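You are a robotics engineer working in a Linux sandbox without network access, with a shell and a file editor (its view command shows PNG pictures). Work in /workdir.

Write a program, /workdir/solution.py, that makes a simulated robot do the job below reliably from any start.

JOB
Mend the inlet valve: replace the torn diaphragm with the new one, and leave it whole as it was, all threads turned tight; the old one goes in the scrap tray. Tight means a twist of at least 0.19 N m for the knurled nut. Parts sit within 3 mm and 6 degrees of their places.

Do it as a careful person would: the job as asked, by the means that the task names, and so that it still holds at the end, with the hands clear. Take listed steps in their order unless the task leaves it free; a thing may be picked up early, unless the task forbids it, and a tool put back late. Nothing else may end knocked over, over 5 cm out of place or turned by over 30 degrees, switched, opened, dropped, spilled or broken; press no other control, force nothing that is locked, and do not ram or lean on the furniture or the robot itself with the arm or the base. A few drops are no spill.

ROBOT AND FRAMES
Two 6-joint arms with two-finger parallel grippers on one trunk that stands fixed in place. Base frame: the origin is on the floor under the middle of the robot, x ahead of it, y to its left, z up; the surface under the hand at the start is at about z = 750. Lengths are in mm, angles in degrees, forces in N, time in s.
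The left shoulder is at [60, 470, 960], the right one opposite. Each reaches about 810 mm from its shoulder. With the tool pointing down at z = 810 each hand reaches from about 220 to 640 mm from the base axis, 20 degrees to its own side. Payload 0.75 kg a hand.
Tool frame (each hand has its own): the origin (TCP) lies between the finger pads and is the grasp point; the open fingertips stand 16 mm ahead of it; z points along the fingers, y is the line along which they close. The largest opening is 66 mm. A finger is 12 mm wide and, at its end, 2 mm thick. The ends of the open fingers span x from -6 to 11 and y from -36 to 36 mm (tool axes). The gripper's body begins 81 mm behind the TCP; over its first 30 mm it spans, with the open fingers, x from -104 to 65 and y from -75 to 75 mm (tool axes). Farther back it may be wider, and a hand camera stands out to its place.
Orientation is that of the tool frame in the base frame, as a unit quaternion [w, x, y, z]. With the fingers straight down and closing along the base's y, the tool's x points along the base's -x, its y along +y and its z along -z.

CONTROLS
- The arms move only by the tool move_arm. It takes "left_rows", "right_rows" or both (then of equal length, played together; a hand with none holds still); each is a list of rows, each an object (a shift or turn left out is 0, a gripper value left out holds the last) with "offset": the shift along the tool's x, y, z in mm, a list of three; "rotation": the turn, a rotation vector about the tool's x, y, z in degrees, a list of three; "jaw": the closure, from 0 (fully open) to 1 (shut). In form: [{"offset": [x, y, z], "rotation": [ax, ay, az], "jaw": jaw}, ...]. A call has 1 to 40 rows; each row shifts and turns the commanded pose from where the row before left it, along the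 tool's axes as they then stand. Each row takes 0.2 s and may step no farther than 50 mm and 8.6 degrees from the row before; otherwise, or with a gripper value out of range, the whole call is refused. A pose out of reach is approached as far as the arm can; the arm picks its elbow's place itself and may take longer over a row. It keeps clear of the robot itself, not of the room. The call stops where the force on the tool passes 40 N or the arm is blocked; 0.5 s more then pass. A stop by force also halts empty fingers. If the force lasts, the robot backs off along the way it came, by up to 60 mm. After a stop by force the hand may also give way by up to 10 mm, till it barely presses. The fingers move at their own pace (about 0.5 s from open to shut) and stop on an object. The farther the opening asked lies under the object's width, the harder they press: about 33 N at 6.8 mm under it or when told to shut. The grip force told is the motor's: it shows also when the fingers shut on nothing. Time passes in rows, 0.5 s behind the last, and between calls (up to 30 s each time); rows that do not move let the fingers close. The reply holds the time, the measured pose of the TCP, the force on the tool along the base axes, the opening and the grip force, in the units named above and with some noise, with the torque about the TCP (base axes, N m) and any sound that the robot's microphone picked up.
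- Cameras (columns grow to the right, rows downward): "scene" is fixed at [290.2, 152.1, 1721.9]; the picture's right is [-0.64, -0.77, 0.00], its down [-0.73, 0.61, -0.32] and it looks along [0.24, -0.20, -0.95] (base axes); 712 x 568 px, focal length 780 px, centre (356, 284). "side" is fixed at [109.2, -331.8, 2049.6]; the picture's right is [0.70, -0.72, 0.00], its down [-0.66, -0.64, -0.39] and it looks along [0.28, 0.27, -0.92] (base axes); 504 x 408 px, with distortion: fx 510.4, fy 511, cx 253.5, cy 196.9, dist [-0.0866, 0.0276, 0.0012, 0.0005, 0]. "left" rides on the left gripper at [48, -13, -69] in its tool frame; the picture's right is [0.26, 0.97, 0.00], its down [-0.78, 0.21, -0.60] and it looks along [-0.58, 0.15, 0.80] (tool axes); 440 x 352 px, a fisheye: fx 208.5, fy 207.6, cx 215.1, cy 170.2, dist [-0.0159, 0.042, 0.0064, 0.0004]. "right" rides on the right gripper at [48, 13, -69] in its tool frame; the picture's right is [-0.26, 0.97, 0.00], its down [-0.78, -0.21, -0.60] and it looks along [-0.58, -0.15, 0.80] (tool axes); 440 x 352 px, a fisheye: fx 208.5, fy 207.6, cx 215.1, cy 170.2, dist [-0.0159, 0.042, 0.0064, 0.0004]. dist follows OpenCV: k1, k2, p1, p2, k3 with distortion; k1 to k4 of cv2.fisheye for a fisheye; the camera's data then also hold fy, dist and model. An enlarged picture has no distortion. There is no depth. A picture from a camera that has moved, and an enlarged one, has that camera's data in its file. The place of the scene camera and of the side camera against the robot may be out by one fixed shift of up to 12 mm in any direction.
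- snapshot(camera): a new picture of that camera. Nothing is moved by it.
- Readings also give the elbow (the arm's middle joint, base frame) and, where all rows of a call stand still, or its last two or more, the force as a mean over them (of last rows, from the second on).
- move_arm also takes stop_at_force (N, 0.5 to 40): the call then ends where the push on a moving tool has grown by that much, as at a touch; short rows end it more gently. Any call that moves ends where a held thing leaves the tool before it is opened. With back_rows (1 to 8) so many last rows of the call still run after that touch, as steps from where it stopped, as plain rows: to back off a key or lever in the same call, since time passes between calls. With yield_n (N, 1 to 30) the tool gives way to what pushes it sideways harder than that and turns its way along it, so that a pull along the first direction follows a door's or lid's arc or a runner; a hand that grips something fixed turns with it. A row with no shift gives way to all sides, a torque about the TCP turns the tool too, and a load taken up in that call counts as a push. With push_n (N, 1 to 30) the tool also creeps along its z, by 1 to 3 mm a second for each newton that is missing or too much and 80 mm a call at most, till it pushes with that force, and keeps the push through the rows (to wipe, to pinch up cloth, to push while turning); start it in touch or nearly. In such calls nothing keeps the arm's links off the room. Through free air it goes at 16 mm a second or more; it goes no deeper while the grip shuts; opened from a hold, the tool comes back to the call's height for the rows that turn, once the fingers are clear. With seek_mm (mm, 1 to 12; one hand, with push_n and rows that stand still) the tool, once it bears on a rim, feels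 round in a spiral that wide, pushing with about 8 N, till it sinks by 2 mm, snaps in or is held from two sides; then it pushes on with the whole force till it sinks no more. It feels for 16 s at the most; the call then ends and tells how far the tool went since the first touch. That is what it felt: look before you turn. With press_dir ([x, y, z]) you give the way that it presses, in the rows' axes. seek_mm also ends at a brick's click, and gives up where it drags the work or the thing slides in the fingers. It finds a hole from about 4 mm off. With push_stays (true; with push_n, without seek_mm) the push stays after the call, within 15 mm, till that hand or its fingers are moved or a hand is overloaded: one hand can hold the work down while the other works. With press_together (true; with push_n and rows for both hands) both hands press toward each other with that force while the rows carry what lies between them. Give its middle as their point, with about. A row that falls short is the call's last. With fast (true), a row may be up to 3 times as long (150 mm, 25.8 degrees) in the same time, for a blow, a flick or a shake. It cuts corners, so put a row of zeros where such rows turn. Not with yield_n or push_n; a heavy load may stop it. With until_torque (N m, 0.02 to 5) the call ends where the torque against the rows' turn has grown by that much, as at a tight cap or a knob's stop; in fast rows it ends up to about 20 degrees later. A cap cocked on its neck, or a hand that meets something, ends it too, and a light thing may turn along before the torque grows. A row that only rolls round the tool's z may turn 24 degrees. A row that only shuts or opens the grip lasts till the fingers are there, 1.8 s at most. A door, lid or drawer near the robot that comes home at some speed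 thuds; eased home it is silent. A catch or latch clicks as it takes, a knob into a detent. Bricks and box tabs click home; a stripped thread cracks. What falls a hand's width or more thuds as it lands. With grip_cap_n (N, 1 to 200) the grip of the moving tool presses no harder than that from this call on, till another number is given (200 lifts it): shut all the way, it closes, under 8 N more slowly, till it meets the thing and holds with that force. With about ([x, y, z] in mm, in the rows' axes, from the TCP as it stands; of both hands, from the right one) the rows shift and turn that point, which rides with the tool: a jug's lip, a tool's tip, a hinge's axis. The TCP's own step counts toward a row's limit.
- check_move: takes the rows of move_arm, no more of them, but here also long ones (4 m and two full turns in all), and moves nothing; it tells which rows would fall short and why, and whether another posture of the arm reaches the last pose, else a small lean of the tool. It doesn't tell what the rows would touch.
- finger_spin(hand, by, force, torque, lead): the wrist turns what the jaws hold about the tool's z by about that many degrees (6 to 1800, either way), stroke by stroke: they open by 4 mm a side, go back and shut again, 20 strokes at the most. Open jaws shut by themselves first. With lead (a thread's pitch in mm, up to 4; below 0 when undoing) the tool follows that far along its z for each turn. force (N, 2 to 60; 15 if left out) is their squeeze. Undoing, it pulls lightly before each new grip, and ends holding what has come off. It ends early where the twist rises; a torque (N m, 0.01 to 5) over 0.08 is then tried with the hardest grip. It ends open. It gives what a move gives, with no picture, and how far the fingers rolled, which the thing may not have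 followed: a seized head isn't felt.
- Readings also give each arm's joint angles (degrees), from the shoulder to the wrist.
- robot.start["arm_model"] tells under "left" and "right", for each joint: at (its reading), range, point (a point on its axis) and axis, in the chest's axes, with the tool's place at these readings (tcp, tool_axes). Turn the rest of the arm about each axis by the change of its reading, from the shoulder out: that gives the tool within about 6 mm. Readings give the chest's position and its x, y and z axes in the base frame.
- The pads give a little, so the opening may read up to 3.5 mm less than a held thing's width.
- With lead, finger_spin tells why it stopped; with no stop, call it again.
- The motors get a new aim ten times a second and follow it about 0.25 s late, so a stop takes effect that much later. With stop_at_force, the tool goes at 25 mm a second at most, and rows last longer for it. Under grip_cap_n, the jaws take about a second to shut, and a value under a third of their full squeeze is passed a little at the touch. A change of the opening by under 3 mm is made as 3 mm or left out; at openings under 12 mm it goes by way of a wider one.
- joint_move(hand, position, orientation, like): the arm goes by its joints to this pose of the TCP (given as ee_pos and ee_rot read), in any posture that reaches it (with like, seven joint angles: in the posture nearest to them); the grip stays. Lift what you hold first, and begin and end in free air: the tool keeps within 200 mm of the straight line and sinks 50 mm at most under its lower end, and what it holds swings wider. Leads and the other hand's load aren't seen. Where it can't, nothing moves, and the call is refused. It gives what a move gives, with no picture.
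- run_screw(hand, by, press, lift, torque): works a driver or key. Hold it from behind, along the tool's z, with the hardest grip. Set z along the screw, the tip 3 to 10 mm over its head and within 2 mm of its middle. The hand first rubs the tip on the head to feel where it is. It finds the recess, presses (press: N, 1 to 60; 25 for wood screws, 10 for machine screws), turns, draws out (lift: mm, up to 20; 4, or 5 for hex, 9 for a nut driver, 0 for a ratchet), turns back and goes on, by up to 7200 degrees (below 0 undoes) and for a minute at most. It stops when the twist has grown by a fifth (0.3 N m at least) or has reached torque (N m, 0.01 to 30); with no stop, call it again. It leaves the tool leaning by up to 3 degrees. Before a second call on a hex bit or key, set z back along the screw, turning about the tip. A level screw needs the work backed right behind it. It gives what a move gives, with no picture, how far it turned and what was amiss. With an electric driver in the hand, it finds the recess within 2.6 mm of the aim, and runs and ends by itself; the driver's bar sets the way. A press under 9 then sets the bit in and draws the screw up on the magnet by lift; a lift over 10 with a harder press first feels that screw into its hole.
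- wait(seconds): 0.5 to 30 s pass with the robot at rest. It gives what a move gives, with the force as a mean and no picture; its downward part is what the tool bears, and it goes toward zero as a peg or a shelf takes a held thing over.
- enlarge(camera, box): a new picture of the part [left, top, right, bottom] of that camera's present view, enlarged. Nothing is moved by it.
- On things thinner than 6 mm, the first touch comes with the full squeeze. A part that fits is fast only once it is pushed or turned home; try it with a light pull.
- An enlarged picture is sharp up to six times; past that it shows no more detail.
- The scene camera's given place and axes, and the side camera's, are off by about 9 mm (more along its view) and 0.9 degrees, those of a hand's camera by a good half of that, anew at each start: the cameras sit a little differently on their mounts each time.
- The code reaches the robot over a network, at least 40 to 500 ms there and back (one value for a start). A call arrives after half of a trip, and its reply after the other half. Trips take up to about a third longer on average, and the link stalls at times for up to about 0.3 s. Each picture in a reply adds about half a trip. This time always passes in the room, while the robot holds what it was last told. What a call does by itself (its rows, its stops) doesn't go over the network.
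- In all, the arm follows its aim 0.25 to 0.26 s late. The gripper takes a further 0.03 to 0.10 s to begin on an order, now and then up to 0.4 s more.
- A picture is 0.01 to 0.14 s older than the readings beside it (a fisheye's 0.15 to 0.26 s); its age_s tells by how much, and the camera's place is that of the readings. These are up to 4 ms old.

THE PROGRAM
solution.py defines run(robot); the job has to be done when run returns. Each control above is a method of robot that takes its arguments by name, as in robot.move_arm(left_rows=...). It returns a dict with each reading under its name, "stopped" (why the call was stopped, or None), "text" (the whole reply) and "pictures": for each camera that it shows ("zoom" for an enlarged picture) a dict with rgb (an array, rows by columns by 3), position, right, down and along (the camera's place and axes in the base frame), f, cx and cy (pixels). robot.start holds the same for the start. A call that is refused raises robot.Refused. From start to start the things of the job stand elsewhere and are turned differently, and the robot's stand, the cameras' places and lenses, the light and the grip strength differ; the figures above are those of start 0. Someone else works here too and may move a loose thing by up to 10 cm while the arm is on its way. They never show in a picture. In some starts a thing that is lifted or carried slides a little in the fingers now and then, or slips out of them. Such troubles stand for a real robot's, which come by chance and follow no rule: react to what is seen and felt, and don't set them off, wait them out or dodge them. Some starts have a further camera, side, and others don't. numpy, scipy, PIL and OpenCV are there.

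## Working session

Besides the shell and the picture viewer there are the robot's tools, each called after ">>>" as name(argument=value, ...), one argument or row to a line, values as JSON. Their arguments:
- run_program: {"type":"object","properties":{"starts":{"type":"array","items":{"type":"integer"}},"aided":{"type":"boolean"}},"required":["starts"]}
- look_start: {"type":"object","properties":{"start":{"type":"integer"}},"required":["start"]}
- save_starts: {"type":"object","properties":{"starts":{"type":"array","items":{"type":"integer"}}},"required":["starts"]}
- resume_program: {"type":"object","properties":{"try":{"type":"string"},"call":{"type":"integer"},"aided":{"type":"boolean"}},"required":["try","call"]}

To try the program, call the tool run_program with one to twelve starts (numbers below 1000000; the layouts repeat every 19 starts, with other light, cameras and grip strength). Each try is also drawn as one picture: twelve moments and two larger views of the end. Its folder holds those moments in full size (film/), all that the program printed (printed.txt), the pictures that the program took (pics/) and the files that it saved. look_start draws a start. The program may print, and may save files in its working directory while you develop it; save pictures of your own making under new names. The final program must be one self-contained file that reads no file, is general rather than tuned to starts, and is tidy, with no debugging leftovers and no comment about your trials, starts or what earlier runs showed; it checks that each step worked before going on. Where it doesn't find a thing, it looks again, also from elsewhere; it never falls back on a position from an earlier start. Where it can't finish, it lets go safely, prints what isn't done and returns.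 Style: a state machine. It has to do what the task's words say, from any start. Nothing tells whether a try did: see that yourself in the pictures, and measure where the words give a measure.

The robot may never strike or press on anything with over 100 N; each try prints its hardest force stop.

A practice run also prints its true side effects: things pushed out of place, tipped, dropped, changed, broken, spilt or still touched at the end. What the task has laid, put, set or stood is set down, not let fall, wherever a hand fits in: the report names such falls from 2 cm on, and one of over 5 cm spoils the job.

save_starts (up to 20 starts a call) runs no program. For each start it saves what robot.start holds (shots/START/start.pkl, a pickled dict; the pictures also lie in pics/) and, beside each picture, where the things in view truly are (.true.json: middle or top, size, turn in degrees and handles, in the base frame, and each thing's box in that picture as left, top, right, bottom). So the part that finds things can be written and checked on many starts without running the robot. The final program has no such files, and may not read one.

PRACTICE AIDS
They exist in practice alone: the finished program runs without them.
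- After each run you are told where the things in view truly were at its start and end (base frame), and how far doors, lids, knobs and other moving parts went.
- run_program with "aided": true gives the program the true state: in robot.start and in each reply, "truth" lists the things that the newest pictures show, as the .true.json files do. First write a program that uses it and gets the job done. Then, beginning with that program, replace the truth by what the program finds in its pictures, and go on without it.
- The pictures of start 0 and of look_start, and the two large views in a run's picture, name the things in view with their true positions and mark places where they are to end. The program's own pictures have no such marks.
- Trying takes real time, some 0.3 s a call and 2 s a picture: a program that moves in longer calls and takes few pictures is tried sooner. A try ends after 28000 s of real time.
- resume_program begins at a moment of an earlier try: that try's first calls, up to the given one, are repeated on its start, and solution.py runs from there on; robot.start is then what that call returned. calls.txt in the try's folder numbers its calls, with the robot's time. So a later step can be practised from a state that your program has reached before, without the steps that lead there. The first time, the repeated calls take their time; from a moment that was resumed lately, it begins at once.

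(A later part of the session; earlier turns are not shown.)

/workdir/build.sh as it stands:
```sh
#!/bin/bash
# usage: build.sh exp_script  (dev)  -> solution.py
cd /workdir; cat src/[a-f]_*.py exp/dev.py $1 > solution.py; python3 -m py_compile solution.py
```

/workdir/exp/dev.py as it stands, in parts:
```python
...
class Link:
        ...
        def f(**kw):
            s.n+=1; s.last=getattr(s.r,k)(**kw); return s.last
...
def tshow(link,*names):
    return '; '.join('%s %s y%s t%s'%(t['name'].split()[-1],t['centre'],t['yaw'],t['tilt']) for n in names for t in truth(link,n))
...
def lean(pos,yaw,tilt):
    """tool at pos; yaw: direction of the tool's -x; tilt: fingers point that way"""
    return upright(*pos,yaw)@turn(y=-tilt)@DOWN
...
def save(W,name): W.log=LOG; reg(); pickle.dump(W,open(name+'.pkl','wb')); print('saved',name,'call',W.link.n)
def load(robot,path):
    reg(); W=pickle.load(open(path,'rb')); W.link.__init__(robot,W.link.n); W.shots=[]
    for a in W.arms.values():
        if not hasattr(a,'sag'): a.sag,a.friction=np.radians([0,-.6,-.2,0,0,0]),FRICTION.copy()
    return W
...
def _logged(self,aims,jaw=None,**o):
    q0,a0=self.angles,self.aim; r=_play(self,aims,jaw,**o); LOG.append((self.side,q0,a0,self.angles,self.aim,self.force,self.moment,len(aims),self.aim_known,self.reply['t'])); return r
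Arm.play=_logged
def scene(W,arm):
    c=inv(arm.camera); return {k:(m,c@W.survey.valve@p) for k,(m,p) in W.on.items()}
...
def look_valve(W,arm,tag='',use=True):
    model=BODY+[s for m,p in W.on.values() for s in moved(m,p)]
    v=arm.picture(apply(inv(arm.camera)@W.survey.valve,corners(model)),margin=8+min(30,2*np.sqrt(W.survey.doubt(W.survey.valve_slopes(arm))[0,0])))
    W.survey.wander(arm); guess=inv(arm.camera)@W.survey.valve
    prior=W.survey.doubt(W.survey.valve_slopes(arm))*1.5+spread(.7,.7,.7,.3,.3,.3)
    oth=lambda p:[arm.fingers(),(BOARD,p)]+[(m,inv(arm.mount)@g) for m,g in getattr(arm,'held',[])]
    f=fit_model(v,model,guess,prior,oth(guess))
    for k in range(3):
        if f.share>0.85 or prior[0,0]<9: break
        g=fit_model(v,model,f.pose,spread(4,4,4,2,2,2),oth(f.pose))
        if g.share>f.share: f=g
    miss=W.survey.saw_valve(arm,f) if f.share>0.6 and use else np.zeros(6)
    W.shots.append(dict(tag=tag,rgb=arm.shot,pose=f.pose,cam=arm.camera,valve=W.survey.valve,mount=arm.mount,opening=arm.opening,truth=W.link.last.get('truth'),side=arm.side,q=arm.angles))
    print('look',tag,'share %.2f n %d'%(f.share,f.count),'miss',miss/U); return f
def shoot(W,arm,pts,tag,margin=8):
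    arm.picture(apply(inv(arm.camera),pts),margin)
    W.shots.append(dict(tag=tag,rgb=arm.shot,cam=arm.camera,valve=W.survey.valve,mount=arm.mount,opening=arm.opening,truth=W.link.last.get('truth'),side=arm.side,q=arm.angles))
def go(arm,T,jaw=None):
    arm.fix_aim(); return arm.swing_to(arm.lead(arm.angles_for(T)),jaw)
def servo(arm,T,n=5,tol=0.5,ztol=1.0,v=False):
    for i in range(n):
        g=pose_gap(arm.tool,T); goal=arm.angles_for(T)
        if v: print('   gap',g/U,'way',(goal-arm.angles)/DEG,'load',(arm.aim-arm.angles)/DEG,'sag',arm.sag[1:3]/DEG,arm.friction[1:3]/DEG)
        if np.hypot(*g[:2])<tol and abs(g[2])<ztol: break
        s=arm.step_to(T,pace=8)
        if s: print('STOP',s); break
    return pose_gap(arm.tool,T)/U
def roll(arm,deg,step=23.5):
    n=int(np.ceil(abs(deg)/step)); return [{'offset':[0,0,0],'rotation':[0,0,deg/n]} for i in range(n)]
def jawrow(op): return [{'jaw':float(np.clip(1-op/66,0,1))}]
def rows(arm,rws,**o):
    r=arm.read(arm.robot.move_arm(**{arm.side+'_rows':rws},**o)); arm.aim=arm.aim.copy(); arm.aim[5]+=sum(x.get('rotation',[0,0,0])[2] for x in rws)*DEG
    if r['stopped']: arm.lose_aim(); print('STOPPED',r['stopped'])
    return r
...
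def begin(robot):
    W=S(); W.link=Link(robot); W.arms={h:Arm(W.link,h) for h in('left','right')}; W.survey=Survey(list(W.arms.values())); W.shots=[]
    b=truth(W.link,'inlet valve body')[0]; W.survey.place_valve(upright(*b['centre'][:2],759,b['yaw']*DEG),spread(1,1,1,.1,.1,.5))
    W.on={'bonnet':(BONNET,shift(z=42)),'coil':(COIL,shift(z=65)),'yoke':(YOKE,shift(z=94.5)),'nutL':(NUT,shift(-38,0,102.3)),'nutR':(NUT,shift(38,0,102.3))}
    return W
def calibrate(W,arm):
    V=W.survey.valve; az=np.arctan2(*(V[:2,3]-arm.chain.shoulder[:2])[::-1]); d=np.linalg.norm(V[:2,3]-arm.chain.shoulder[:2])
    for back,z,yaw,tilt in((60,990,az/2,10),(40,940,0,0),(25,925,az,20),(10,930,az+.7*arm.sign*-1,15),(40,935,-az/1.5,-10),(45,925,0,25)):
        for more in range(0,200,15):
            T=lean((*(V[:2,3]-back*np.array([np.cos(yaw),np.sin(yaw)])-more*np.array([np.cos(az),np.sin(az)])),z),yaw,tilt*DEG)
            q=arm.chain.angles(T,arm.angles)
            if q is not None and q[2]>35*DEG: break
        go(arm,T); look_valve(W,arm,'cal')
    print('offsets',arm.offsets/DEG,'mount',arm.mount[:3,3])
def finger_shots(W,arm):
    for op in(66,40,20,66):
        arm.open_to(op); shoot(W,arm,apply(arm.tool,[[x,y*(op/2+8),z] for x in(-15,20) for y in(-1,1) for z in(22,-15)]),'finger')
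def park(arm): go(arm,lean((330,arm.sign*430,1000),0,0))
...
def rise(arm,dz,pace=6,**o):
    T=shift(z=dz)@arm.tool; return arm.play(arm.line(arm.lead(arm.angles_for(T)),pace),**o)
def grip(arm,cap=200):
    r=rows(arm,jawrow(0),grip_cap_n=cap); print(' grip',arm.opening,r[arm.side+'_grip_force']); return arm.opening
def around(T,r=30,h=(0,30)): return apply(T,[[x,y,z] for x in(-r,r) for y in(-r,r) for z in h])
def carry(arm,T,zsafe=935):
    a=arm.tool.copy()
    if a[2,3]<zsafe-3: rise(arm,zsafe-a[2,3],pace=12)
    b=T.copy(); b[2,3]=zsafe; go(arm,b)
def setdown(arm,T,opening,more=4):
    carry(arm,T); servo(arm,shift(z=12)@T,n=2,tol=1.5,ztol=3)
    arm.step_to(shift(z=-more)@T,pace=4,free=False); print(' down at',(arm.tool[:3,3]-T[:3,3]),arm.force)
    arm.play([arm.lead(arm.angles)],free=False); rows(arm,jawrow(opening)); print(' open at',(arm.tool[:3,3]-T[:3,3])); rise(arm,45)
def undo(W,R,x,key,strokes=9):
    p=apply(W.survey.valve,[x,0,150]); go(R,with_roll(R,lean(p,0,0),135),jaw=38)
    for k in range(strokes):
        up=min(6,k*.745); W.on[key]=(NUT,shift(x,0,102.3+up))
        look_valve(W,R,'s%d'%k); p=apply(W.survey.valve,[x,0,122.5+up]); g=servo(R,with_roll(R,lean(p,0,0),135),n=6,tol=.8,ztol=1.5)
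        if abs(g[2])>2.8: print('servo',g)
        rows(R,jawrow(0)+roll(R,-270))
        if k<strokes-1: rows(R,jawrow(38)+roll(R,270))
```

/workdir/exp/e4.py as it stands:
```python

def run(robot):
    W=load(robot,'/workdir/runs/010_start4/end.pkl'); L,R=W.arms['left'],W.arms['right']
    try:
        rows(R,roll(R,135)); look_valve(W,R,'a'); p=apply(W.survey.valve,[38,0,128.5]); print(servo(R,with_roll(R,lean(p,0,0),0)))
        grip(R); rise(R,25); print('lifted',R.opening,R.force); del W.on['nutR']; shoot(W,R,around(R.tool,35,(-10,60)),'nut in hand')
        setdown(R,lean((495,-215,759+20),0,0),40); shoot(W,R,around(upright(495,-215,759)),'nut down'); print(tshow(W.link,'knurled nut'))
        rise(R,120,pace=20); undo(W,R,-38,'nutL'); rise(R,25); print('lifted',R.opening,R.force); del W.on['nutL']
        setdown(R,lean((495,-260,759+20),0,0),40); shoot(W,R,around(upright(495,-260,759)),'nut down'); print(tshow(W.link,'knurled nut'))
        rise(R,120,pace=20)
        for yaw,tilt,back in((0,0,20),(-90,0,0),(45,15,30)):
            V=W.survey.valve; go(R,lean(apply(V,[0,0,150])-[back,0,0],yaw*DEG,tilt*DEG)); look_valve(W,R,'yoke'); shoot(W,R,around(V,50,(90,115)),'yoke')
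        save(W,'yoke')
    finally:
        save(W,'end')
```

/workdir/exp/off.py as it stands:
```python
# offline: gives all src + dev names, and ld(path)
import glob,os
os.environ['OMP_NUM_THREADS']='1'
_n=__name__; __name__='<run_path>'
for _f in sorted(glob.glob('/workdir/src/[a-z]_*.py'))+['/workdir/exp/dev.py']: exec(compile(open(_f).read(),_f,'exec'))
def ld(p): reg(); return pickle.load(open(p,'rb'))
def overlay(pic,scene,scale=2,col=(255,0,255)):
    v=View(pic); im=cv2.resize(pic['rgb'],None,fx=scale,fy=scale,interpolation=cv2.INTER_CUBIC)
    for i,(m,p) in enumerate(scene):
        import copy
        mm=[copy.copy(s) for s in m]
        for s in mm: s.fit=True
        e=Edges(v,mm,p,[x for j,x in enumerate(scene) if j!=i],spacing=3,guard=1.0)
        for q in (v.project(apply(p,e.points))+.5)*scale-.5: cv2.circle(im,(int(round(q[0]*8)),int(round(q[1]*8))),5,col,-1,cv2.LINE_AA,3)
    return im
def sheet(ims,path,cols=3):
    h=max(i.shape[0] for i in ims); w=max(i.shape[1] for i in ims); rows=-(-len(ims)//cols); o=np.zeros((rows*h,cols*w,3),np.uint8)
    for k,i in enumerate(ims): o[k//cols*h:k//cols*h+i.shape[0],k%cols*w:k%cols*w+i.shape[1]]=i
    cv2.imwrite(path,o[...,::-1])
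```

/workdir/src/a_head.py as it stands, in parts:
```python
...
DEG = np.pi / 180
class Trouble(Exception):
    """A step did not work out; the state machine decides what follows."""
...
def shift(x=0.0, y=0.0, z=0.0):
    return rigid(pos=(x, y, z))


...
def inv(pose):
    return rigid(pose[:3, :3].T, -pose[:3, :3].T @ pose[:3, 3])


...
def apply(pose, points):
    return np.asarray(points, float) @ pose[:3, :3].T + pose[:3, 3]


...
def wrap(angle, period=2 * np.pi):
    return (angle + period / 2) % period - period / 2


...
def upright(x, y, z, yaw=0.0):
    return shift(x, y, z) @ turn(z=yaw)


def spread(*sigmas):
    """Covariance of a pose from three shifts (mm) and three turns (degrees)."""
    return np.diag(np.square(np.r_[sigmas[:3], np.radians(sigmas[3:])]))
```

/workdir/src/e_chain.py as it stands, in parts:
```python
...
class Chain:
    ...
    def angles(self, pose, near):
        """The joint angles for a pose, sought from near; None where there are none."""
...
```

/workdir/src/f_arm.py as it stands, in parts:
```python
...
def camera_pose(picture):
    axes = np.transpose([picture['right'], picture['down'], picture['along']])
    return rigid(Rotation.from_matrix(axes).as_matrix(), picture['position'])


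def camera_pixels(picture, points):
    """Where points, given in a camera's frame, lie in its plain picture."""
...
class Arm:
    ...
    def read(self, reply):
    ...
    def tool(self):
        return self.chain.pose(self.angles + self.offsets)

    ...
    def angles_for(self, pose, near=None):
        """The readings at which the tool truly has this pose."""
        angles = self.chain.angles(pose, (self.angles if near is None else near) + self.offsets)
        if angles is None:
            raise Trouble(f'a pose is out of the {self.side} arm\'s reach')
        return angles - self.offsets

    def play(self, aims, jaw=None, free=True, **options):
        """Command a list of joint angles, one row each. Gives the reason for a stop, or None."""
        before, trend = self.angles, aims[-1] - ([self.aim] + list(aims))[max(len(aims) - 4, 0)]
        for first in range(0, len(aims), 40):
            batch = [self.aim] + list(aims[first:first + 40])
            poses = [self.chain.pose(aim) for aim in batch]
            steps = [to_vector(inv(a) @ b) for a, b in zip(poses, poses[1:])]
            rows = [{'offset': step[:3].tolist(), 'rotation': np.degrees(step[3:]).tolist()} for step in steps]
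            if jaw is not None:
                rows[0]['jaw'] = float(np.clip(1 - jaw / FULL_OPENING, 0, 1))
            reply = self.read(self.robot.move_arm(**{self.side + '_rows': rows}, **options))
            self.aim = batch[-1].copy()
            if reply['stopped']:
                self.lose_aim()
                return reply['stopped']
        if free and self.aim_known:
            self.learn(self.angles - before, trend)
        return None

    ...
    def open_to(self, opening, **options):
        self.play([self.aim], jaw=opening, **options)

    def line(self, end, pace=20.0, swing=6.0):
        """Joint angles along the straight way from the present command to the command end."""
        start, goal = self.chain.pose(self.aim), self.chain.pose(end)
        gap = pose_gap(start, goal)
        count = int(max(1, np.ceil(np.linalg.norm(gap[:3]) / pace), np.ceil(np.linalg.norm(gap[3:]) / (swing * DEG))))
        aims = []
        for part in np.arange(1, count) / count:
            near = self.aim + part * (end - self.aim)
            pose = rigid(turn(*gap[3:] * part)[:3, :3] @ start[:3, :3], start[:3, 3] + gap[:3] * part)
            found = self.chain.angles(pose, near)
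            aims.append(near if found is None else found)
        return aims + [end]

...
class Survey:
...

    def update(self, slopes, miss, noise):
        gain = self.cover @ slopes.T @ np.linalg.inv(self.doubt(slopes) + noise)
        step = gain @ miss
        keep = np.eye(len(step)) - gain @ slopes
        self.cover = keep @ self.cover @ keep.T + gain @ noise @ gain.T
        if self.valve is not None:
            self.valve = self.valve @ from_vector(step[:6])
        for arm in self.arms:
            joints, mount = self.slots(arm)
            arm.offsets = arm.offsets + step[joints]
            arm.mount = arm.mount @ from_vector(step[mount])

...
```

```bash
cd /workdir && python3 - <<'E'
p='src/f_arm.py'; s=open(p).read()
s=s.replace('''        before, trend = self.angles,''','''        if np.any(np.array(aims) < self.chain.range[:, 0]) or np.any(np.array(aims) > self.chain.range[:, 1]):
            raise Trouble(f'a pose is beyond the {self.side} arm\\'s joints')
        before, trend = self.angles,''')
s=s.replace('''    def line(self''','''    def roll_to(self, angle, pace=23.5, **options):
        """Turn the last joint alone."""
        count = max(1, int(np.ceil(abs(angle - self.aim[5]) / (pace * DEG))))
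        return self.play([np.r_[self.aim[:5], a] for a in np.linspace(self.aim[5], angle, count + 1)[1:]], free=False, **options)

    def line(self''')
s=s.replace('''        self.play([self.aim], jaw=opening, **options)''','''        return self.play([self.aim], jaw=opening, free=False, **options)''')
open(p,'w').write(s)
p='exp/dev.py'; s=open(p).read()
s=s.replace("r=rows(arm,jawrow(0),grip_cap_n=cap); print(' grip',arm.opening,r[arm.side+'_grip_force'])","arm.open_to(0,grip_cap_n=cap); print(' grip',arm.opening,arm.reply[arm.side+'_grip_force'])")
s=s.replace("rows(arm,jawrow(opening))","arm.open_to(opening)")
s=s.replace("rows(R,jawrow(0)+roll(R,-270))","R.open_to(0); R.roll_to(-135*DEG)").replace("rows(R,jawrow(38)+roll(R,270))","R.open_to(38); R.roll_to(135*DEG)")
s=s.replace("self.reply['t'])); return r","self.reply['t']))\n    if r: print('STOP',r[:90])\n    return r")
open(p,'w').write(s)
E
sed -i 's/rows(R,roll(R,135)); look_valve/R.roll_to(0); look_valve/' exp/e4.py; ./build.sh exp/e4.py
```

```text
(no output)
```

>>> resume_program(
  try="010_start4",
  call=210,
  aided=true,
)

```text
start 4: the program crashed; ended at 408 s after 100 calls; force stops 0; side effects: inlet nut0 is still touched; picture: runs/012_start4/film.png
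truly, at the start (base frame, mm): inlet valve body middle [428.0, -96.0, 816.0], turned -89.0 degrees; new diaphragm middle [411.0, -233.0, 770.0], turned -100.0 degrees; valve bonnet middle [428.0, -96.0, 832.0], turned -89.0 degrees; spacer ring middle [428.0, -96.0, 819.0], turned -89.0 degrees; solenoid coil middle [416.0, -96.0, 839.0], turned -89.0 degrees; yoke plate middle [428.0, -96.0, 857.0], turned -89.0 degrees; coil plug middle [393.0, -97.0, 842.0], turned -89.0 degrees; knurled nut middle [427.0, -58.0, 869.0], turned -89.0 degrees; knurled nut middle [429.0, -134.0, 869.0], turned -89.0 degrees; inlet scrap top [435.0, 186.0, 763.0], turned -100.0 degrees; scrap tray middle [435.0, 186.0, 770.0], turned -100.0 degrees; inlet valve parts board middle [456.0, -36.0, 754.0], turned -100.0 degrees
truly, at the end (base frame, mm): inlet valve body middle [426.0, -95.0, 816.0], turned -87.0 degrees; new diaphragm middle [411.0, -233.0, 770.0], turned -100.0 degrees; valve bonnet middle [427.0, -95.0, 832.0], turned -87.0 degrees; spacer ring middle [427.0, -95.0, 819.0], turned -87.0 degrees; solenoid coil middle [416.0, -96.0, 839.0], turned -87.0 degrees; yoke plate middle [427.0, -95.0, 858.0], turned -87.0 degrees; coil plug middle [393.0, -97.0, 842.0], turned -87.0 degrees; knurled nut middle [424.0, -57.0, 921.0], turned 173.0 degrees; knurled nut middle [501.0, -211.0, 766.0], turned 29.0 degrees; inlet scrap top [435.0, 186.0, 763.0], turned -100.0 degrees; inlet valve parts board middle [456.0, -36.0, 754.0], turned -100.0 degrees; scrap tray middle [435.0, 186.0, 770.0], turned -100.0 degrees; inlet valve leaflet middle [758.0, 107.0, 883.0], turned -96.0 degrees; green shorts middle [702.0, 478.0, 781.0], its own corners (two of the hem, then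 the upper outer ends) [[743.0, 525.0, 751.0], [636.0, 505.0, 751.0], [624.0, 494.0, 784.0], [699.0, 584.0, 752.0]], the middle of its top edge [622.0, 444.0, 807.0], 22% lying open
look a share 0.90 n 292 miss [ 0.35 -0.61 -0.06 -0.17 -0.04  0.77]
[ 0.47 -0.28 -0.72  0.06 -0.18  0.01]
 grip 24.1 32.7
lifted 24.1 [ 3.5  3.2 -6.7]
 down at [ 0.51 -0.47  2.19] [-8.5 -4.  13.6]
 open at [ 0.92 -0.25  1.67]
nut [427.0, -58.0, 869.0] y-88.0 t0; nut [500.0, -211.0, 766.0] y29.0 t0
look s0 share 0.88 n 471 miss [-0.16 -0.46 -0.34  0.07 -0.06  0.21]
look s1 share 0.80 n 347 miss [ 2.62  2.07 -0.13  0.13  0.09 -0.67]
look s2 share 0.83 n 399 miss [-1.85 -1.99 -0.66 -0.42  0.19  0.14]
look s3 share 0.83 n 393 miss [-0.27 -0.74  0.34 -0.16  0.07 -0.09]
look s4 share 0.79 n 377 miss [ 0.2  -0.33  0.15 -0.18  0.05  0.03]
look s5 share 0.80 n 389 miss [ 0.29  0.26 -0.06 -0.11 -0.01 -0.03]
look s6 share 0.79 n 390 miss [-0.99 -0.77  0.7  -0.04  0.08  0.55]
look s7 share 0.76 n 374 miss [-1.04 -1.1  -0.49  0.    0.02  1.22]
look s8 share 0.76 n 346 miss [-0.02  0.17 -0.16  0.06 -0.01  0.9 ]
lifted 23.8 [ 4.9  7.4 -5.3]
saved end call 310
Traceback (most recent call last):
  File "solution.py", line 837, in run
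    setdown(R,lean((495,-260,759+20),0,0),40); shoot(W,R,around(upright(495,-260,759)),'nut down'); print(tshow(W.link,'knurled nut'))
    ~~~~~~~^^^^^^^^^^^^^^^^^^^^^^^^^^^^^^^^^^
  File "solution.py", line 818, in setdown
    carry(arm,T); servo(arm,shift(z=12)@T,n=2,tol=1.5,ztol=3)
    ~~~~~^^^^^^^
  File "solution.py", line 816, in carry
    b=T.copy(); b[2,3]=zsafe; go(arm,b)
                              ~~^^^^^^^
  File "solution.py", line 771, in go
    arm.fix_aim(); return arm.swing_to(arm.lead(arm.angles_for(T)),jaw)
                          ~~~~~~~~~~~~^^^^^^^^^^^^^^^^^^^^^^^^^^^^^^^^^
  File "solution.py", line 600, in swing_to
    return self.play(aims, jaw)
           ~~~~~~~~~^^^^^^^^^^^
  File "solution.py", line 741, in _logged
    q0,a0=self.angles,self.aim; r=_play(self,aims,jaw,**o); LOG.append((self.side,q0,a0,self.angles,self.aim,self.force,self.moment,len(aims),self.aim_known,self.reply['t']))
                                  ~~~~~^^^^^^^^^^^^^^^^^^^
  File "solution.py", line 525, in play
    raise Trouble(f'a pose is beyond the {self.side} arm\'s joints')
<run_path>.Trouble: a pose is beyond the right arm's joints
```

```bash
cd /workdir && python3 - <<'E'
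p='src/f_arm.py'; s=open(p).read()
s=s.replace('''        return angles - self.offsets
''','''        angles -= self.offsets
        return np.r_[angles[:5], wrap(angles[5])]
''')
s=s.replace('''    def update(self''','''    def jolt(self, reach=1.5, twist=1.0):
        """The valve stands loose and may have slid on the board."""
        self.cover[:6, :6] += spread(reach, reach, 0, 0, 0, twist)

    def update(self''')
open(p,'w').write(s)
p='exp/dev.py'; s=open(p).read()
s=s.replace("R.open_to(0); R.roll_to(-135*DEG)","R.open_to(0); R.roll_to(-135*DEG); W.survey.jolt()")
s+='''def vgrasp(W,pos,yaw,tilt=0): return W.survey.valve@lean(pos,yaw*DEG,tilt*DEG)
def fetch(W,R,pos,yaw,opening,cap=200,tilt=0,above=30):
    carry(R,vgrasp(W,pos,yaw,tilt)); R.open_to(opening); look_valve(W,R,'pre'); servo(R,shift(z=above)@vgrasp(W,pos,yaw,tilt),n=2); look_valve(W,R,'pre2')
    print(' servo',servo(R,vgrasp(W,pos,yaw,tilt),tol=.8,ztol=1.5)); look_valve(W,R,'pre3'); grip(R,cap); W.survey.jolt()
def views(W,R,T,r,h,tag,poses=((0,0,20),(-70,0,0),(50,15,30)),up=45):
    for yaw,tilt,back in poses:
        go(R,lean(T[:3,3]+[-back,0,h[1]+up],yaw*DEG,tilt*DEG)); shoot(W,R,around(T,r,h),tag)
'''
open(p,'w').write(s)
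E
cat > exp/e5.py <<'E'

def run(robot):
    W=load(robot,'/workdir/runs/012_start4/end.pkl'); L,R=W.arms['left'],W.arms['right']
    try:
        setdown(R,lean((495,-260,759+20),0,0),40); shoot(W,R,around(upright(495,-260,759)),'nut down'); print(tshow(W.link,'knurled nut'))
        rise(R,120,pace=20); W.survey.jolt(3,2)
        for yaw,tilt,back in((0,0,20),(-90,0,0),(45,15,30)):
            V=W.survey.valve; go(R,lean(apply(V,[0,0,150])-[back,0,0],yaw*DEG,tilt*DEG)); look_valve(W,R,'yoke'); shoot(W,R,around(V,50,(90,115)),'yoke')
        save(W,'yoke')
        fetch(W,R,(0,0,112),0,46); rise(R,40,pace=4); print('lifted',R.opening,R.force); del W.on['yoke']; shoot(W,R,around(R.tool,55,(5,25)),'yoke in hand'); print(tshow(W.link,'yoke plate','solenoid coil'))
        setdown(R,lean((450,-310,759+18),0,0),46); shoot(W,R,around(upright(450,-310,759),55,(0,8)),'yoke down'); print(tshow(W.link,'yoke plate'))
        rise(R,120,pace=20)
        for yaw,tilt,back in((0,0,20),(-90,0,0),(45,15,30)):
            V=W.survey.valve; go(R,lean(apply(V,[0,0,150])-[back,0,0],yaw*DEG,tilt*DEG)); look_valve(W,R,'coil'); shoot(W,R,around(V,45,(80,115)),'coil')
    finally:
        save(W,'end')
E
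./build.sh exp/e5.py
```

```text
(no output)
```

>>> resume_program(
  try="012_start4",
  call=310,
  aided=true,
)

```text
start 4: the program ran to its end; ended at 491 s after 49 calls; force stops 0; side effects: none; picture: runs/013_start4/film.png
truly, at the start (base frame, mm): inlet valve body middle [428.0, -96.0, 816.0], turned -89.0 degrees; new diaphragm middle [411.0, -233.0, 770.0], turned -100.0 degrees; valve bonnet middle [428.0, -96.0, 832.0], turned -89.0 degrees; spacer ring middle [428.0, -96.0, 819.0], turned -89.0 degrees; solenoid coil middle [416.0, -96.0, 839.0], turned -89.0 degrees; yoke plate middle [428.0, -96.0, 857.0], turned -89.0 degrees; coil plug middle [393.0, -97.0, 842.0], turned -89.0 degrees; knurled nut middle [427.0, -58.0, 869.0], turned -89.0 degrees; knurled nut middle [429.0, -134.0, 869.0], turned -89.0 degrees; inlet scrap top [435.0, 186.0, 763.0], turned -100.0 degrees; scrap tray middle [435.0, 186.0, 770.0], turned -100.0 degrees; inlet valve parts board middle [456.0, -36.0, 754.0], turned -100.0 degrees
truly, at the end (base frame, mm): inlet valve body middle [426.0, -95.0, 816.0], turned -87.0 degrees; new diaphragm middle [411.0, -233.0, 770.0], turned -100.0 degrees; valve bonnet middle [426.0, -95.0, 832.0], turned -87.0 degrees; spacer ring middle [427.0, -95.0, 819.0], turned -87.0 degrees; solenoid coil middle [415.0, -96.0, 839.0], turned -87.0 degrees; yoke plate middle [453.0, -304.0, 763.0], turned 2.0 degrees; coil plug middle [392.0, -97.0, 842.0], turned -87.0 degrees; knurled nut middle [499.0, -254.0, 766.0], turned -14.0 degrees; knurled nut middle [501.0, -211.0, 766.0], turned 29.0 degrees; inlet scrap top [435.0, 186.0, 763.0], turned -100.0 degrees; inlet valve parts board middle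 [456.0, -36.0, 754.0], turned -100.0 degrees; scrap tray middle [435.0, 186.0, 770.0], turned -100.0 degrees; inlet valve leaflet middle [758.0, 107.0, 883.0], turned -96.0 degrees; green shorts middle [702.0, 478.0, 781.0], its own corners (two of the hem, then the upper outer ends) [[743.0, 525.0, 751.0], [636.0, 505.0, 751.0], [624.0, 494.0, 784.0], [699.0, 584.0, 752.0]], the middle of its top edge [622.0, 444.0, 807.0], 22% lying open
 down at [1.87 0.67 2.65] [-5.6 -2.1  9.3]
 open at [ 2.08 -0.49  3.05]
nut [499.0, -254.0, 766.0] y-14.0 t0; nut [501.0, -211.0, 766.0] y29.0 t0
look yoke share 0.90 n 353 miss [-0.11  1.32 -0.45 -0.29  0.07  1.12]
look yoke share 0.81 n 487 miss [ 0.16 -0.23 -0.41  0.04  0.12 -0.08]
look yoke share 0.81 n 418 miss [-0.2   0.19  0.54 -0.17 -0.02  0.19]
saved yoke call 328
look pre share 0.82 n 478 miss [-0.47  0.29 -0.32  0.05  0.09 -0.05]
look pre2 share 0.83 n 482 miss [ 0.08 -0.72 -0.28 -0.03  0.06 -0.04]
 servo [-0.03  0.61  0.57  0.14 -0.13  0.19]
look pre3 share 0.84 n 443 miss [-0.01 -0.22 -0.76  0.05  0.05  0.01]
 grip 28.8 32.5
lifted 28.8 [ 3.4  3.  -7.7]
plate [426.0, -95.0, 896.0] y-87.0 t0; coil [415.0, -96.0, 839.0] y-87.0 t0
 down at [0.32 0.61 1.72] [-6.4 -2.8 13.6]
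 open at [0.09 1.11 2.03]
plate [453.0, -304.0, 763.0] y2.0 t0
look coil share 0.96 n 301 miss [ 0.38  0.16  0.78 -0.14  0.17  0.  ]
look coil share 0.80 n 362 miss [-0.32 -0.06  0.22  0.2   0.14 -0.08]
look coil share 0.87 n 346 miss [-0.02 -0.1   0.76  0.    0.24  0.1 ]
saved end call 359
```

```bash
cd /workdir
cat > /tmp/a.py <<'E'
exec(open('/workdir/exp/off.py').read())
W=ld('runs/013_start4/end.pkl')
print([s['tag'] for s in W.shots])
ss=[s for s in W.shots if 'pose' not in s and s['tag']!='nut down']
sheet([s['rgb']['rgb'] for s in [ss[i] for i in (0,1,3,4,5,6)]],'/tmp/o.png')
E
python3 /tmp/a.py
```

```text
['nut down', 'yoke', 'yoke', 'yoke', 'yoke', 'yoke', 'yoke', 'pre', 'pre2', 'pre3', 'yoke in hand', 'yoke down', 'coil', 'coil', 'coil', 'coil', 'coil', 'coil']
```

View /tmp/o.png

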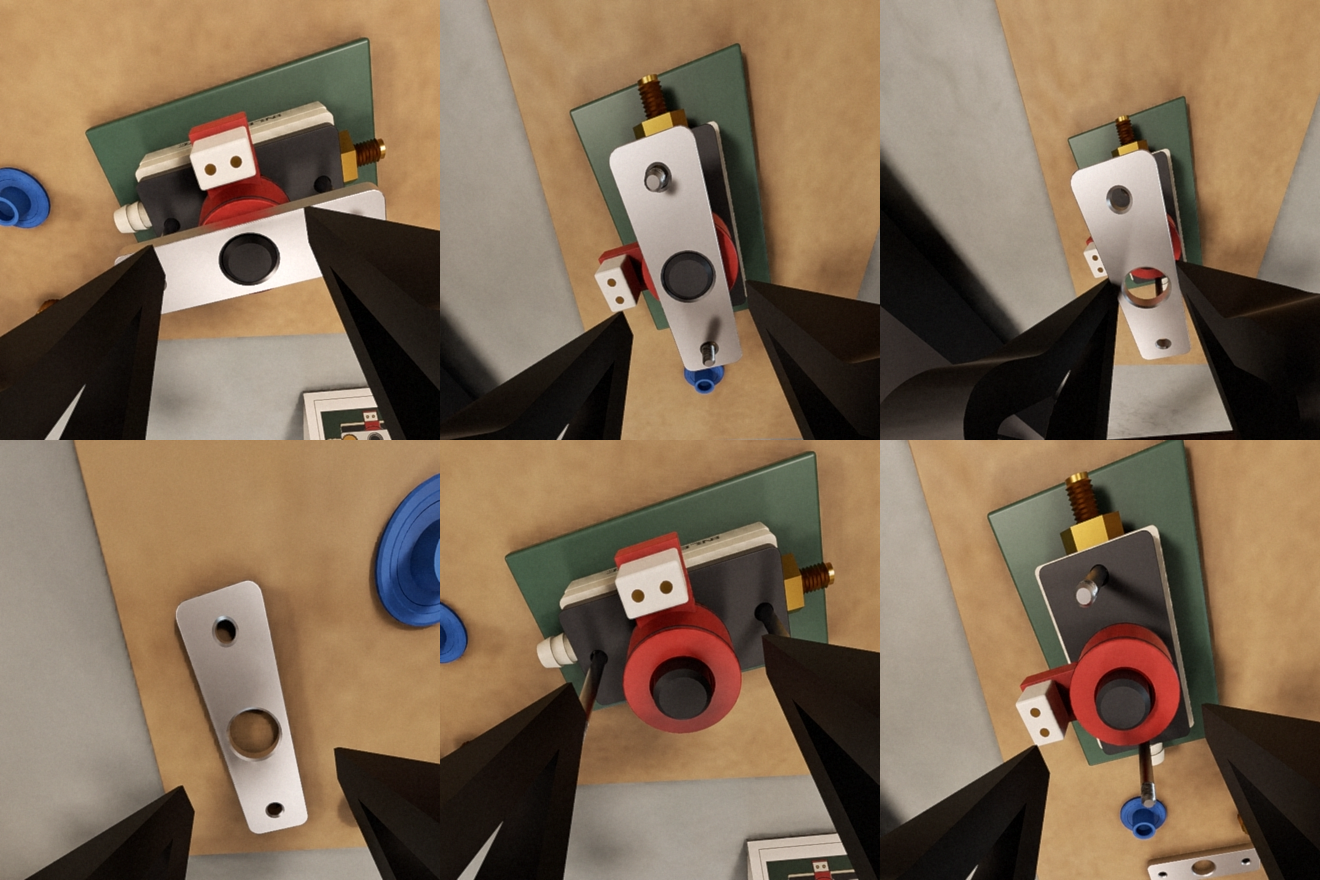

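```bash
cd /workdir && cat > exp/e6.py <<'E'

def run(robot):
    W=load(robot,'/workdir/runs/013_start4/end.pkl'); L,R=W.arms['left'],W.arms['right']
    try:
        fetch(W,R,(0,0,96),45,54); rise(R,50,pace=4); print('lifted',R.opening,R.force); del W.on['coil']; shoot(W,R,around(R.tool,45,(0,30)),'coil in hand'); print(tshow(W.link,'solenoid coil','coil plug','spacer ring'))
        setdown(R,lean((385,-320,759+31),0,0),54); shoot(W,R,around(upright(385,-320,759),45,(0,30)),'coil down'); print(tshow(W.link,'solenoid coil'))
        rise(R,120,pace=20)
        for yaw,tilt,back in((0,0,20),(-90,0,0),(45,15,30)):
            V=W.survey.valve; go(R,lean(apply(V,[0,0,150])-[back,0,0],yaw*DEG,tilt*DEG)); look_valve(W,R,'bonnet'); shoot(W,R,around(V,35,(42,115)),'bonnet')
        save(W,'bonnet')
        fetch(W,R,(0,0,95),0,36); rise(R,95,pace=5); print('lifted',R.opening,R.force); del W.on['bonnet']; shoot(W,R,around(R.tool,45,(20,60)),'bonnet in hand'); print(tshow(W.link,'valve bonnet','spacer ring'))
        a=R.tool.copy(); a[:2,3]=(290,-230); go(R,a); setdown(R,lean((290,-230,750+53),-90*DEG,0),36); shoot(W,R,around(upright(290,-230,750),45,(0,60)),'bonnet down'); print(tshow(W.link,'valve bonnet'))
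        rise(R,120,pace=20)
        for yaw,tilt,back in((0,0,20),(-90,0,0),(45,15,30),(0,35,60)):
            V=W.survey.valve; go(R,lean(apply(V,[0,0,150])-[back,0,0],yaw*DEG,tilt*DEG)); look_valve(W,R,'plunger'); shoot(W,R,around(V,20,(35,100)),'plunger')
        print([t for t in W.link.last['truth'] if any(k in t['name'] for k in('plunger','spring','torn'))])
    finally:
        save(W,'end')
E
./build.sh exp/e6.py
```

```text
(no output)
```

>>> resume_program(
  try="013_start4",
  call=359,
  aided=true,
)

```text
start 4: the program ran to its end; ended at 593 s after 69 calls; force stops 0; side effects: none; picture: runs/014_start4/film.png
truly, at the start (base frame, mm): inlet valve body middle [428.0, -96.0, 816.0], turned -89.0 degrees; new diaphragm middle [411.0, -233.0, 770.0], turned -100.0 degrees; valve bonnet middle [428.0, -96.0, 832.0], turned -89.0 degrees; spacer ring middle [428.0, -96.0, 819.0], turned -89.0 degrees; solenoid coil middle [416.0, -96.0, 839.0], turned -89.0 degrees; yoke plate middle [428.0, -96.0, 857.0], turned -89.0 degrees; coil plug middle [393.0, -97.0, 842.0], turned -89.0 degrees; knurled nut middle [427.0, -58.0, 869.0], turned -89.0 degrees; knurled nut middle [429.0, -134.0, 869.0], turned -89.0 degrees; inlet scrap top [435.0, 186.0, 763.0], turned -100.0 degrees; scrap tray middle [435.0, 186.0, 770.0], turned -100.0 degrees; inlet valve parts board middle [456.0, -36.0, 754.0], turned -100.0 degrees
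truly, at the end (base frame, mm): inlet valve body middle [426.0, -95.0, 816.0], turned -87.0 degrees; new diaphragm middle [411.0, -233.0, 770.0], turned -100.0 degrees; plunger middle [427.0, -95.0, 819.0], turned -87.0 degrees; return spring middle [427.0, -95.0, 835.0], turned -87.0 degrees; valve bonnet middle [287.0, -228.0, 787.0], turned -88.0 degrees; spacer ring middle [289.0, -229.0, 775.0], turned -88.0 degrees; solenoid coil middle [382.0, -323.0, 778.0], turned -44.0 degrees; yoke plate middle [453.0, -304.0, 763.0], turned 1.0 degrees; coil plug middle [366.0, -340.0, 778.0], turned -44.0 degrees; knurled nut middle [499.0, -253.0, 766.0], turned -13.0 degrees; knurled nut middle [501.0, -211.0, 766.0], turned 29.0 degrees; torn diaphragm middle [427.0, -95.0, 800.0], turned -87.0 degrees; inlet scrap top [435.0, 186.0, 763.0], turned -100.0 degrees; inlet valve parts board middle [456.0, -36.0, 754.0], turned -100.0 degrees; scrap tray middle [435.0, 186.0, 770.0], turned -100.0 degrees; green shorts middle [702.0, 478.0, 781.0], its own corners (two of the hem, then the upper outer ends) [[743.0, 525.0, 751.0], [636.0, 505.0, 751.0], [624.0, 494.0, 784.0], [699.0, 584.0, 752.0]], the middle of its top edge [622.0, 444.0, 807.0], 22% lying open
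look pre share 0.93 n 437 miss [ 0.14  0.08 -0.09  0.11  0.05 -0.09]
look pre2 share 0.93 n 353 miss [-0.91  0.12  0.77  0.09  0.04  0.05]
 servo [-0.25  0.25  0.56 -0.11  0.19  0.11]
look pre3 share 0.91 n 298 miss [ 0.51 -0.26 -1.11 -0.05 -0.04 -0.02]
 grip 40.0 32.8
lifted 40.0 [ 2.4  2.9 -8.3]
coil [415.0, -95.0, 883.0] y-87.0 t1; plug [392.0, -96.0, 887.0] y-87.0 t1; ring [425.0, -96.0, 819.0] y-87.0 t0
 down at [0.84 0.16 7.29] [-7.8 -4.1 34.8]
 open at [0.3  0.75 7.32]
coil [382.0, -323.0, 778.0] y-45.0 t10
look bonnet share 0.98 n 212 miss [-0.46  0.14 -0.32  0.44  0.01 -0.01]
look bonnet share 0.66 n 206 miss [ 0.5   0.17  0.21  0.19 -0.01 -0.08]
look bonnet share 0.90 n 276 miss [0.17 0.39 0.09 0.57 0.04 0.14]
saved bonnet call 390
look pre share 0.67 n 234 miss [-0.12  0.08  0.35  0.21  0.01  0.  ]
look pre2 share 0.72 n 198 miss [-0.32 -0.07 -0.02  0.17 -0.    0.04]
 servo [ 0.76 -0.38  1.36  0.02 -0.02  0.26]
look pre3 share 0.92 n 221 miss [ 0.39 -0.37 -0.    0.45 -0.02 -0.01]
 grip 19.0 33.6
lifted 19.0 [ 3.1  3.  -7.8]
bonnet [427.0, -95.0, 919.0] y-87.0 t1; ring [427.0, -95.0, 906.0] y-87.0 t1
 down at [0.09 0.38 5.37] [-6.9 -6.9 31.5]
 open at [-0.57 -0.02  5.18]
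bonnet [287.0, -228.0, 787.0] y-88.0 t11
look plunger share 0.97 n 174 miss [ 0.11  0.75  0.64  0.02 -0.14  0.02]
look plunger share 0.81 n 240 miss [ 0.02 -0.29  0.08  0.34 -0.02 -0.09]
look plunger share 0.89 n 237 miss [-0.29 -0.03  1.1   0.1  -0.05  0.14]
look plunger share 0.77 n 227 miss [-0.71  0.53  0.85  0.13  0.05  0.01]
[{'name': 'plunger', 'centre': [427.0, -95.0, 819.0], 'size': [12.0, 12.0, 33.0], 'yaw': -87.0, 'tilt': 0, 'foot_top_z': [803.0, 836.0]}, {'name': 'return spring', 'centre': [427.0, -95.0, 835.0], 'size': [12.0, 12.0, 13.0], 'yaw': -87.0, 'tilt': 0, 'foot_top_z': [829.0, 842.0]}, {'name': 'torn diaphragm', 'centre': [427.0, -95.0, 800.0], 'size': [38.0, 38.0, 22.0], 'yaw': -87.0, 'tilt': 0, 'foot_top_z': [789.0, 811.0]}]
saved end call 428
```

```bash
cd /workdir
cat > /tmp/a.py <<'E'
exec(open('/workdir/exp/off.py').read())
W=ld('runs/014_start4/end.pkl')
ss=[s for s in W.shots if 'pose' not in s]
print([s['tag'] for s in ss])
sheet([s['rgb']['rgb'] for s in [ss[i] for i in (0,3,5,7,8,10)]],'/tmp/o.png')
E
python3 /tmp/a.py
```

```text
['coil in hand', 'coil down', 'bonnet', 'bonnet', 'bonnet', 'bonnet in hand', 'bonnet down', 'plunger', 'plunger', 'plunger', 'plunger']
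```

View /tmp/o.png

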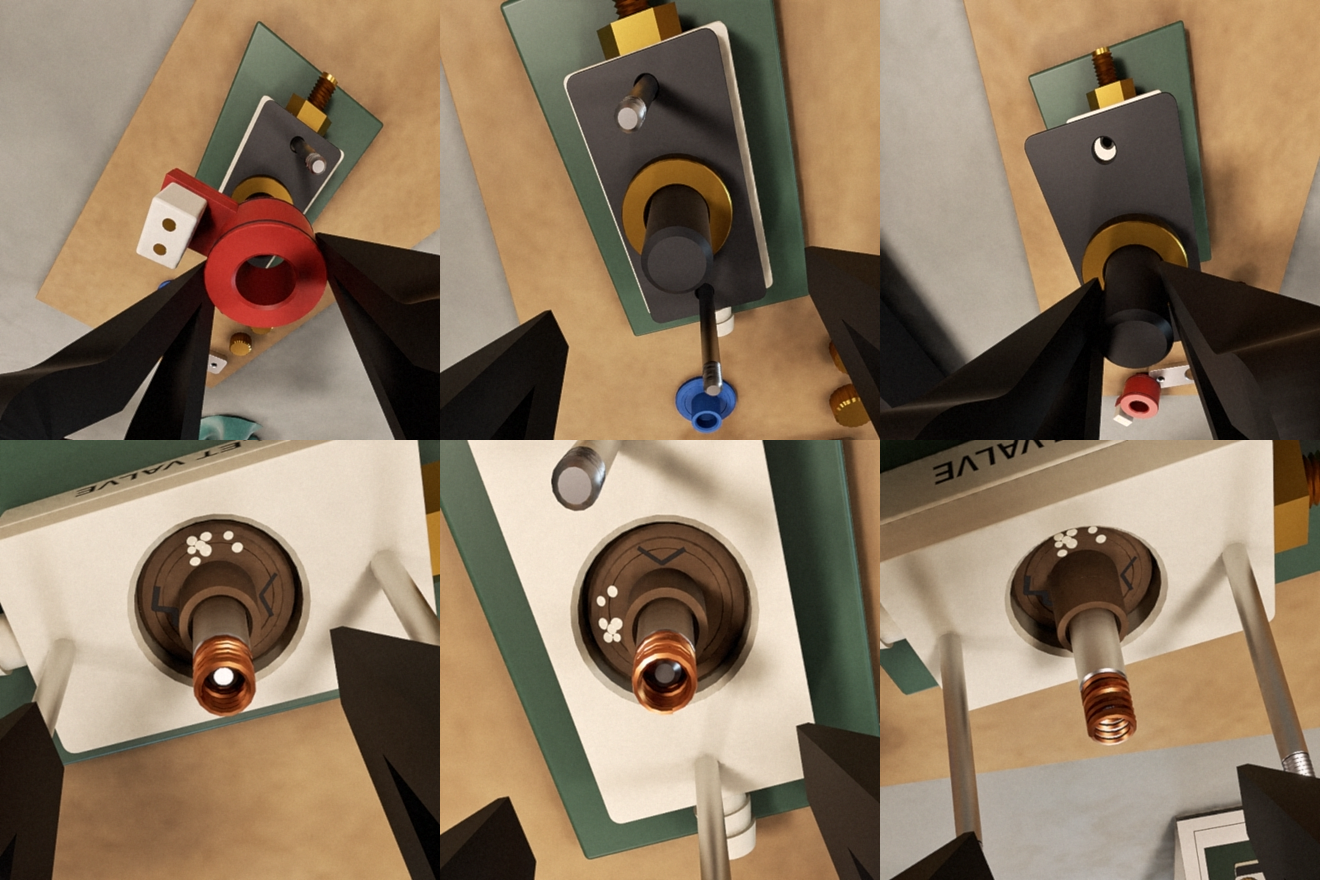

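```bash
cd /workdir
cat > /tmp/a.py <<'E'
exec(open('/workdir/exp/off.py').read())
ims=[]
for k in range(19):
    s=pickle.load(open(f'shots/{k}/start.pkl','rb')); p=s['pictures']['scene']
    X,Y=np.meshgrid(np.arange(800,0,-4.),np.arange(700,-700,-4.),indexing='ij')
    P=apply(inv(camera_pose(p)),np.stack([X,Y,np.full_like(X,755)],-1)); px=np.float32(camera_pixels(p,P))
    im=cv2.remap(p['rgb'],px[...,0],px[...,1],cv2.INTER_LINEAR)
    for sg in(1,-1): cv2.circle(im,(int((700-470*sg)/4),int((800-60)/4)),140,(0,255,255),1)
    cv2.putText(im,str(k),(5,15),0,.5,(255,255,0),2); ims.append(im)
sheet(ims,'/tmp/o.png',4)
E
python3 /tmp/a.py
```

```text
(no output)
```

View /tmp/o.png

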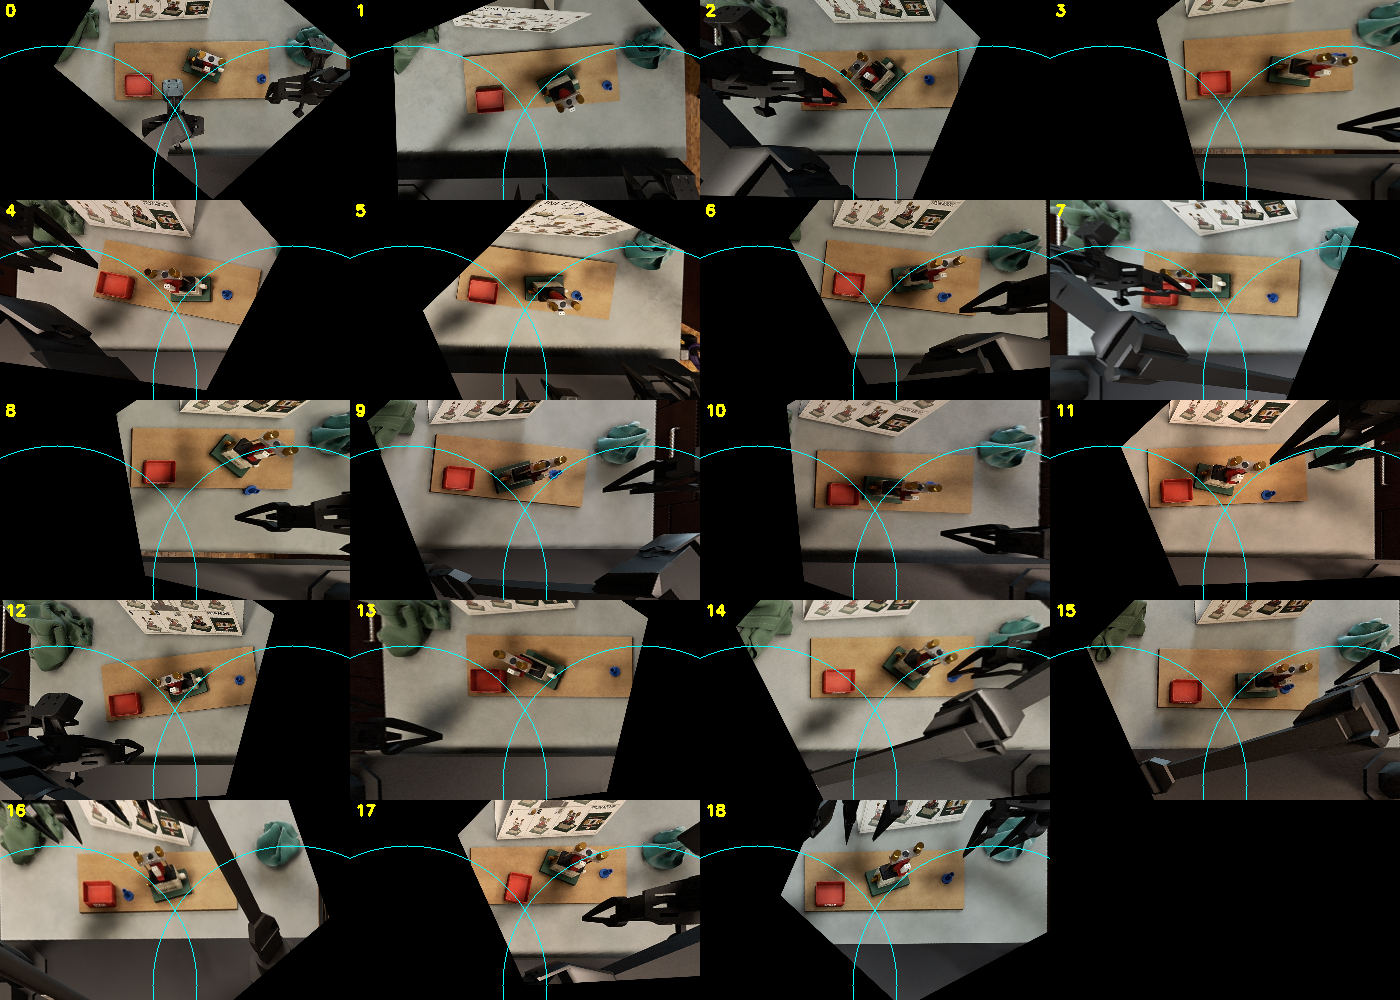

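```bash
cd /workdir
python3 - <<'E'
p='/workdir/exp/dev.py'; s=open(p).read()
s=s.replace("    print('look',tag,'share %.2f n %d'%(f.share,f.count),'miss',miss/U); return f","    W.shots[-1].update(info=f.info,share=f.share,on=dict(W.on))\n    if getattr(W,'loud',0): print('look',tag,'share %.2f n %d'%(f.share,f.count),'miss',miss/U)\n    return f")
s=s.replace("(45,925,0,25)):","(45,925,0,25),(10,935,1.9,0),(10,935,-1.6,0),(0,930,-2.4*arm.sign,12)):")
s=s.replace("            if q is not None and q[2]>35*DEG: break\n        go(arm,T)","            if q is not None and q[2]>35*DEG: break\n        if q is None or abs(wrap(q[5]))>168*DEG: continue\n        go(arm,T)")
s=s.replace("for op in(66,40,20,66):","for op in(62,40,22,6):")
s=s.replace("print('offsets',arm.offsets/DEG,'mount',arm.mount[:3,3])","print('offsets',arm.offsets/DEG,'mount',arm.mount[:3,3],'sag',arm.sag/DEG,arm.friction/DEG)")
open(p,'w').write(s)
E
cat > exp/e1.py <<'E'

def run(robot):
    W=begin(robot); L,R=W.arms['left'],W.arms['right']
    try:
        park(L); go(R,lean((330,-250,900),0,-20)); finger_shots(W,R); R.open_to(66); rise(R,80,20); calibrate(W,R);  park(R)
        go(L,lean((330,250,900),0,-20)); finger_shots(W,L); L.open_to(66); rise(L,80,20); calibrate(W,L); park(L)
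    finally:
        save(W,'cal')
E
./build.sh exp/e1.py
```

```text
(no output)
```

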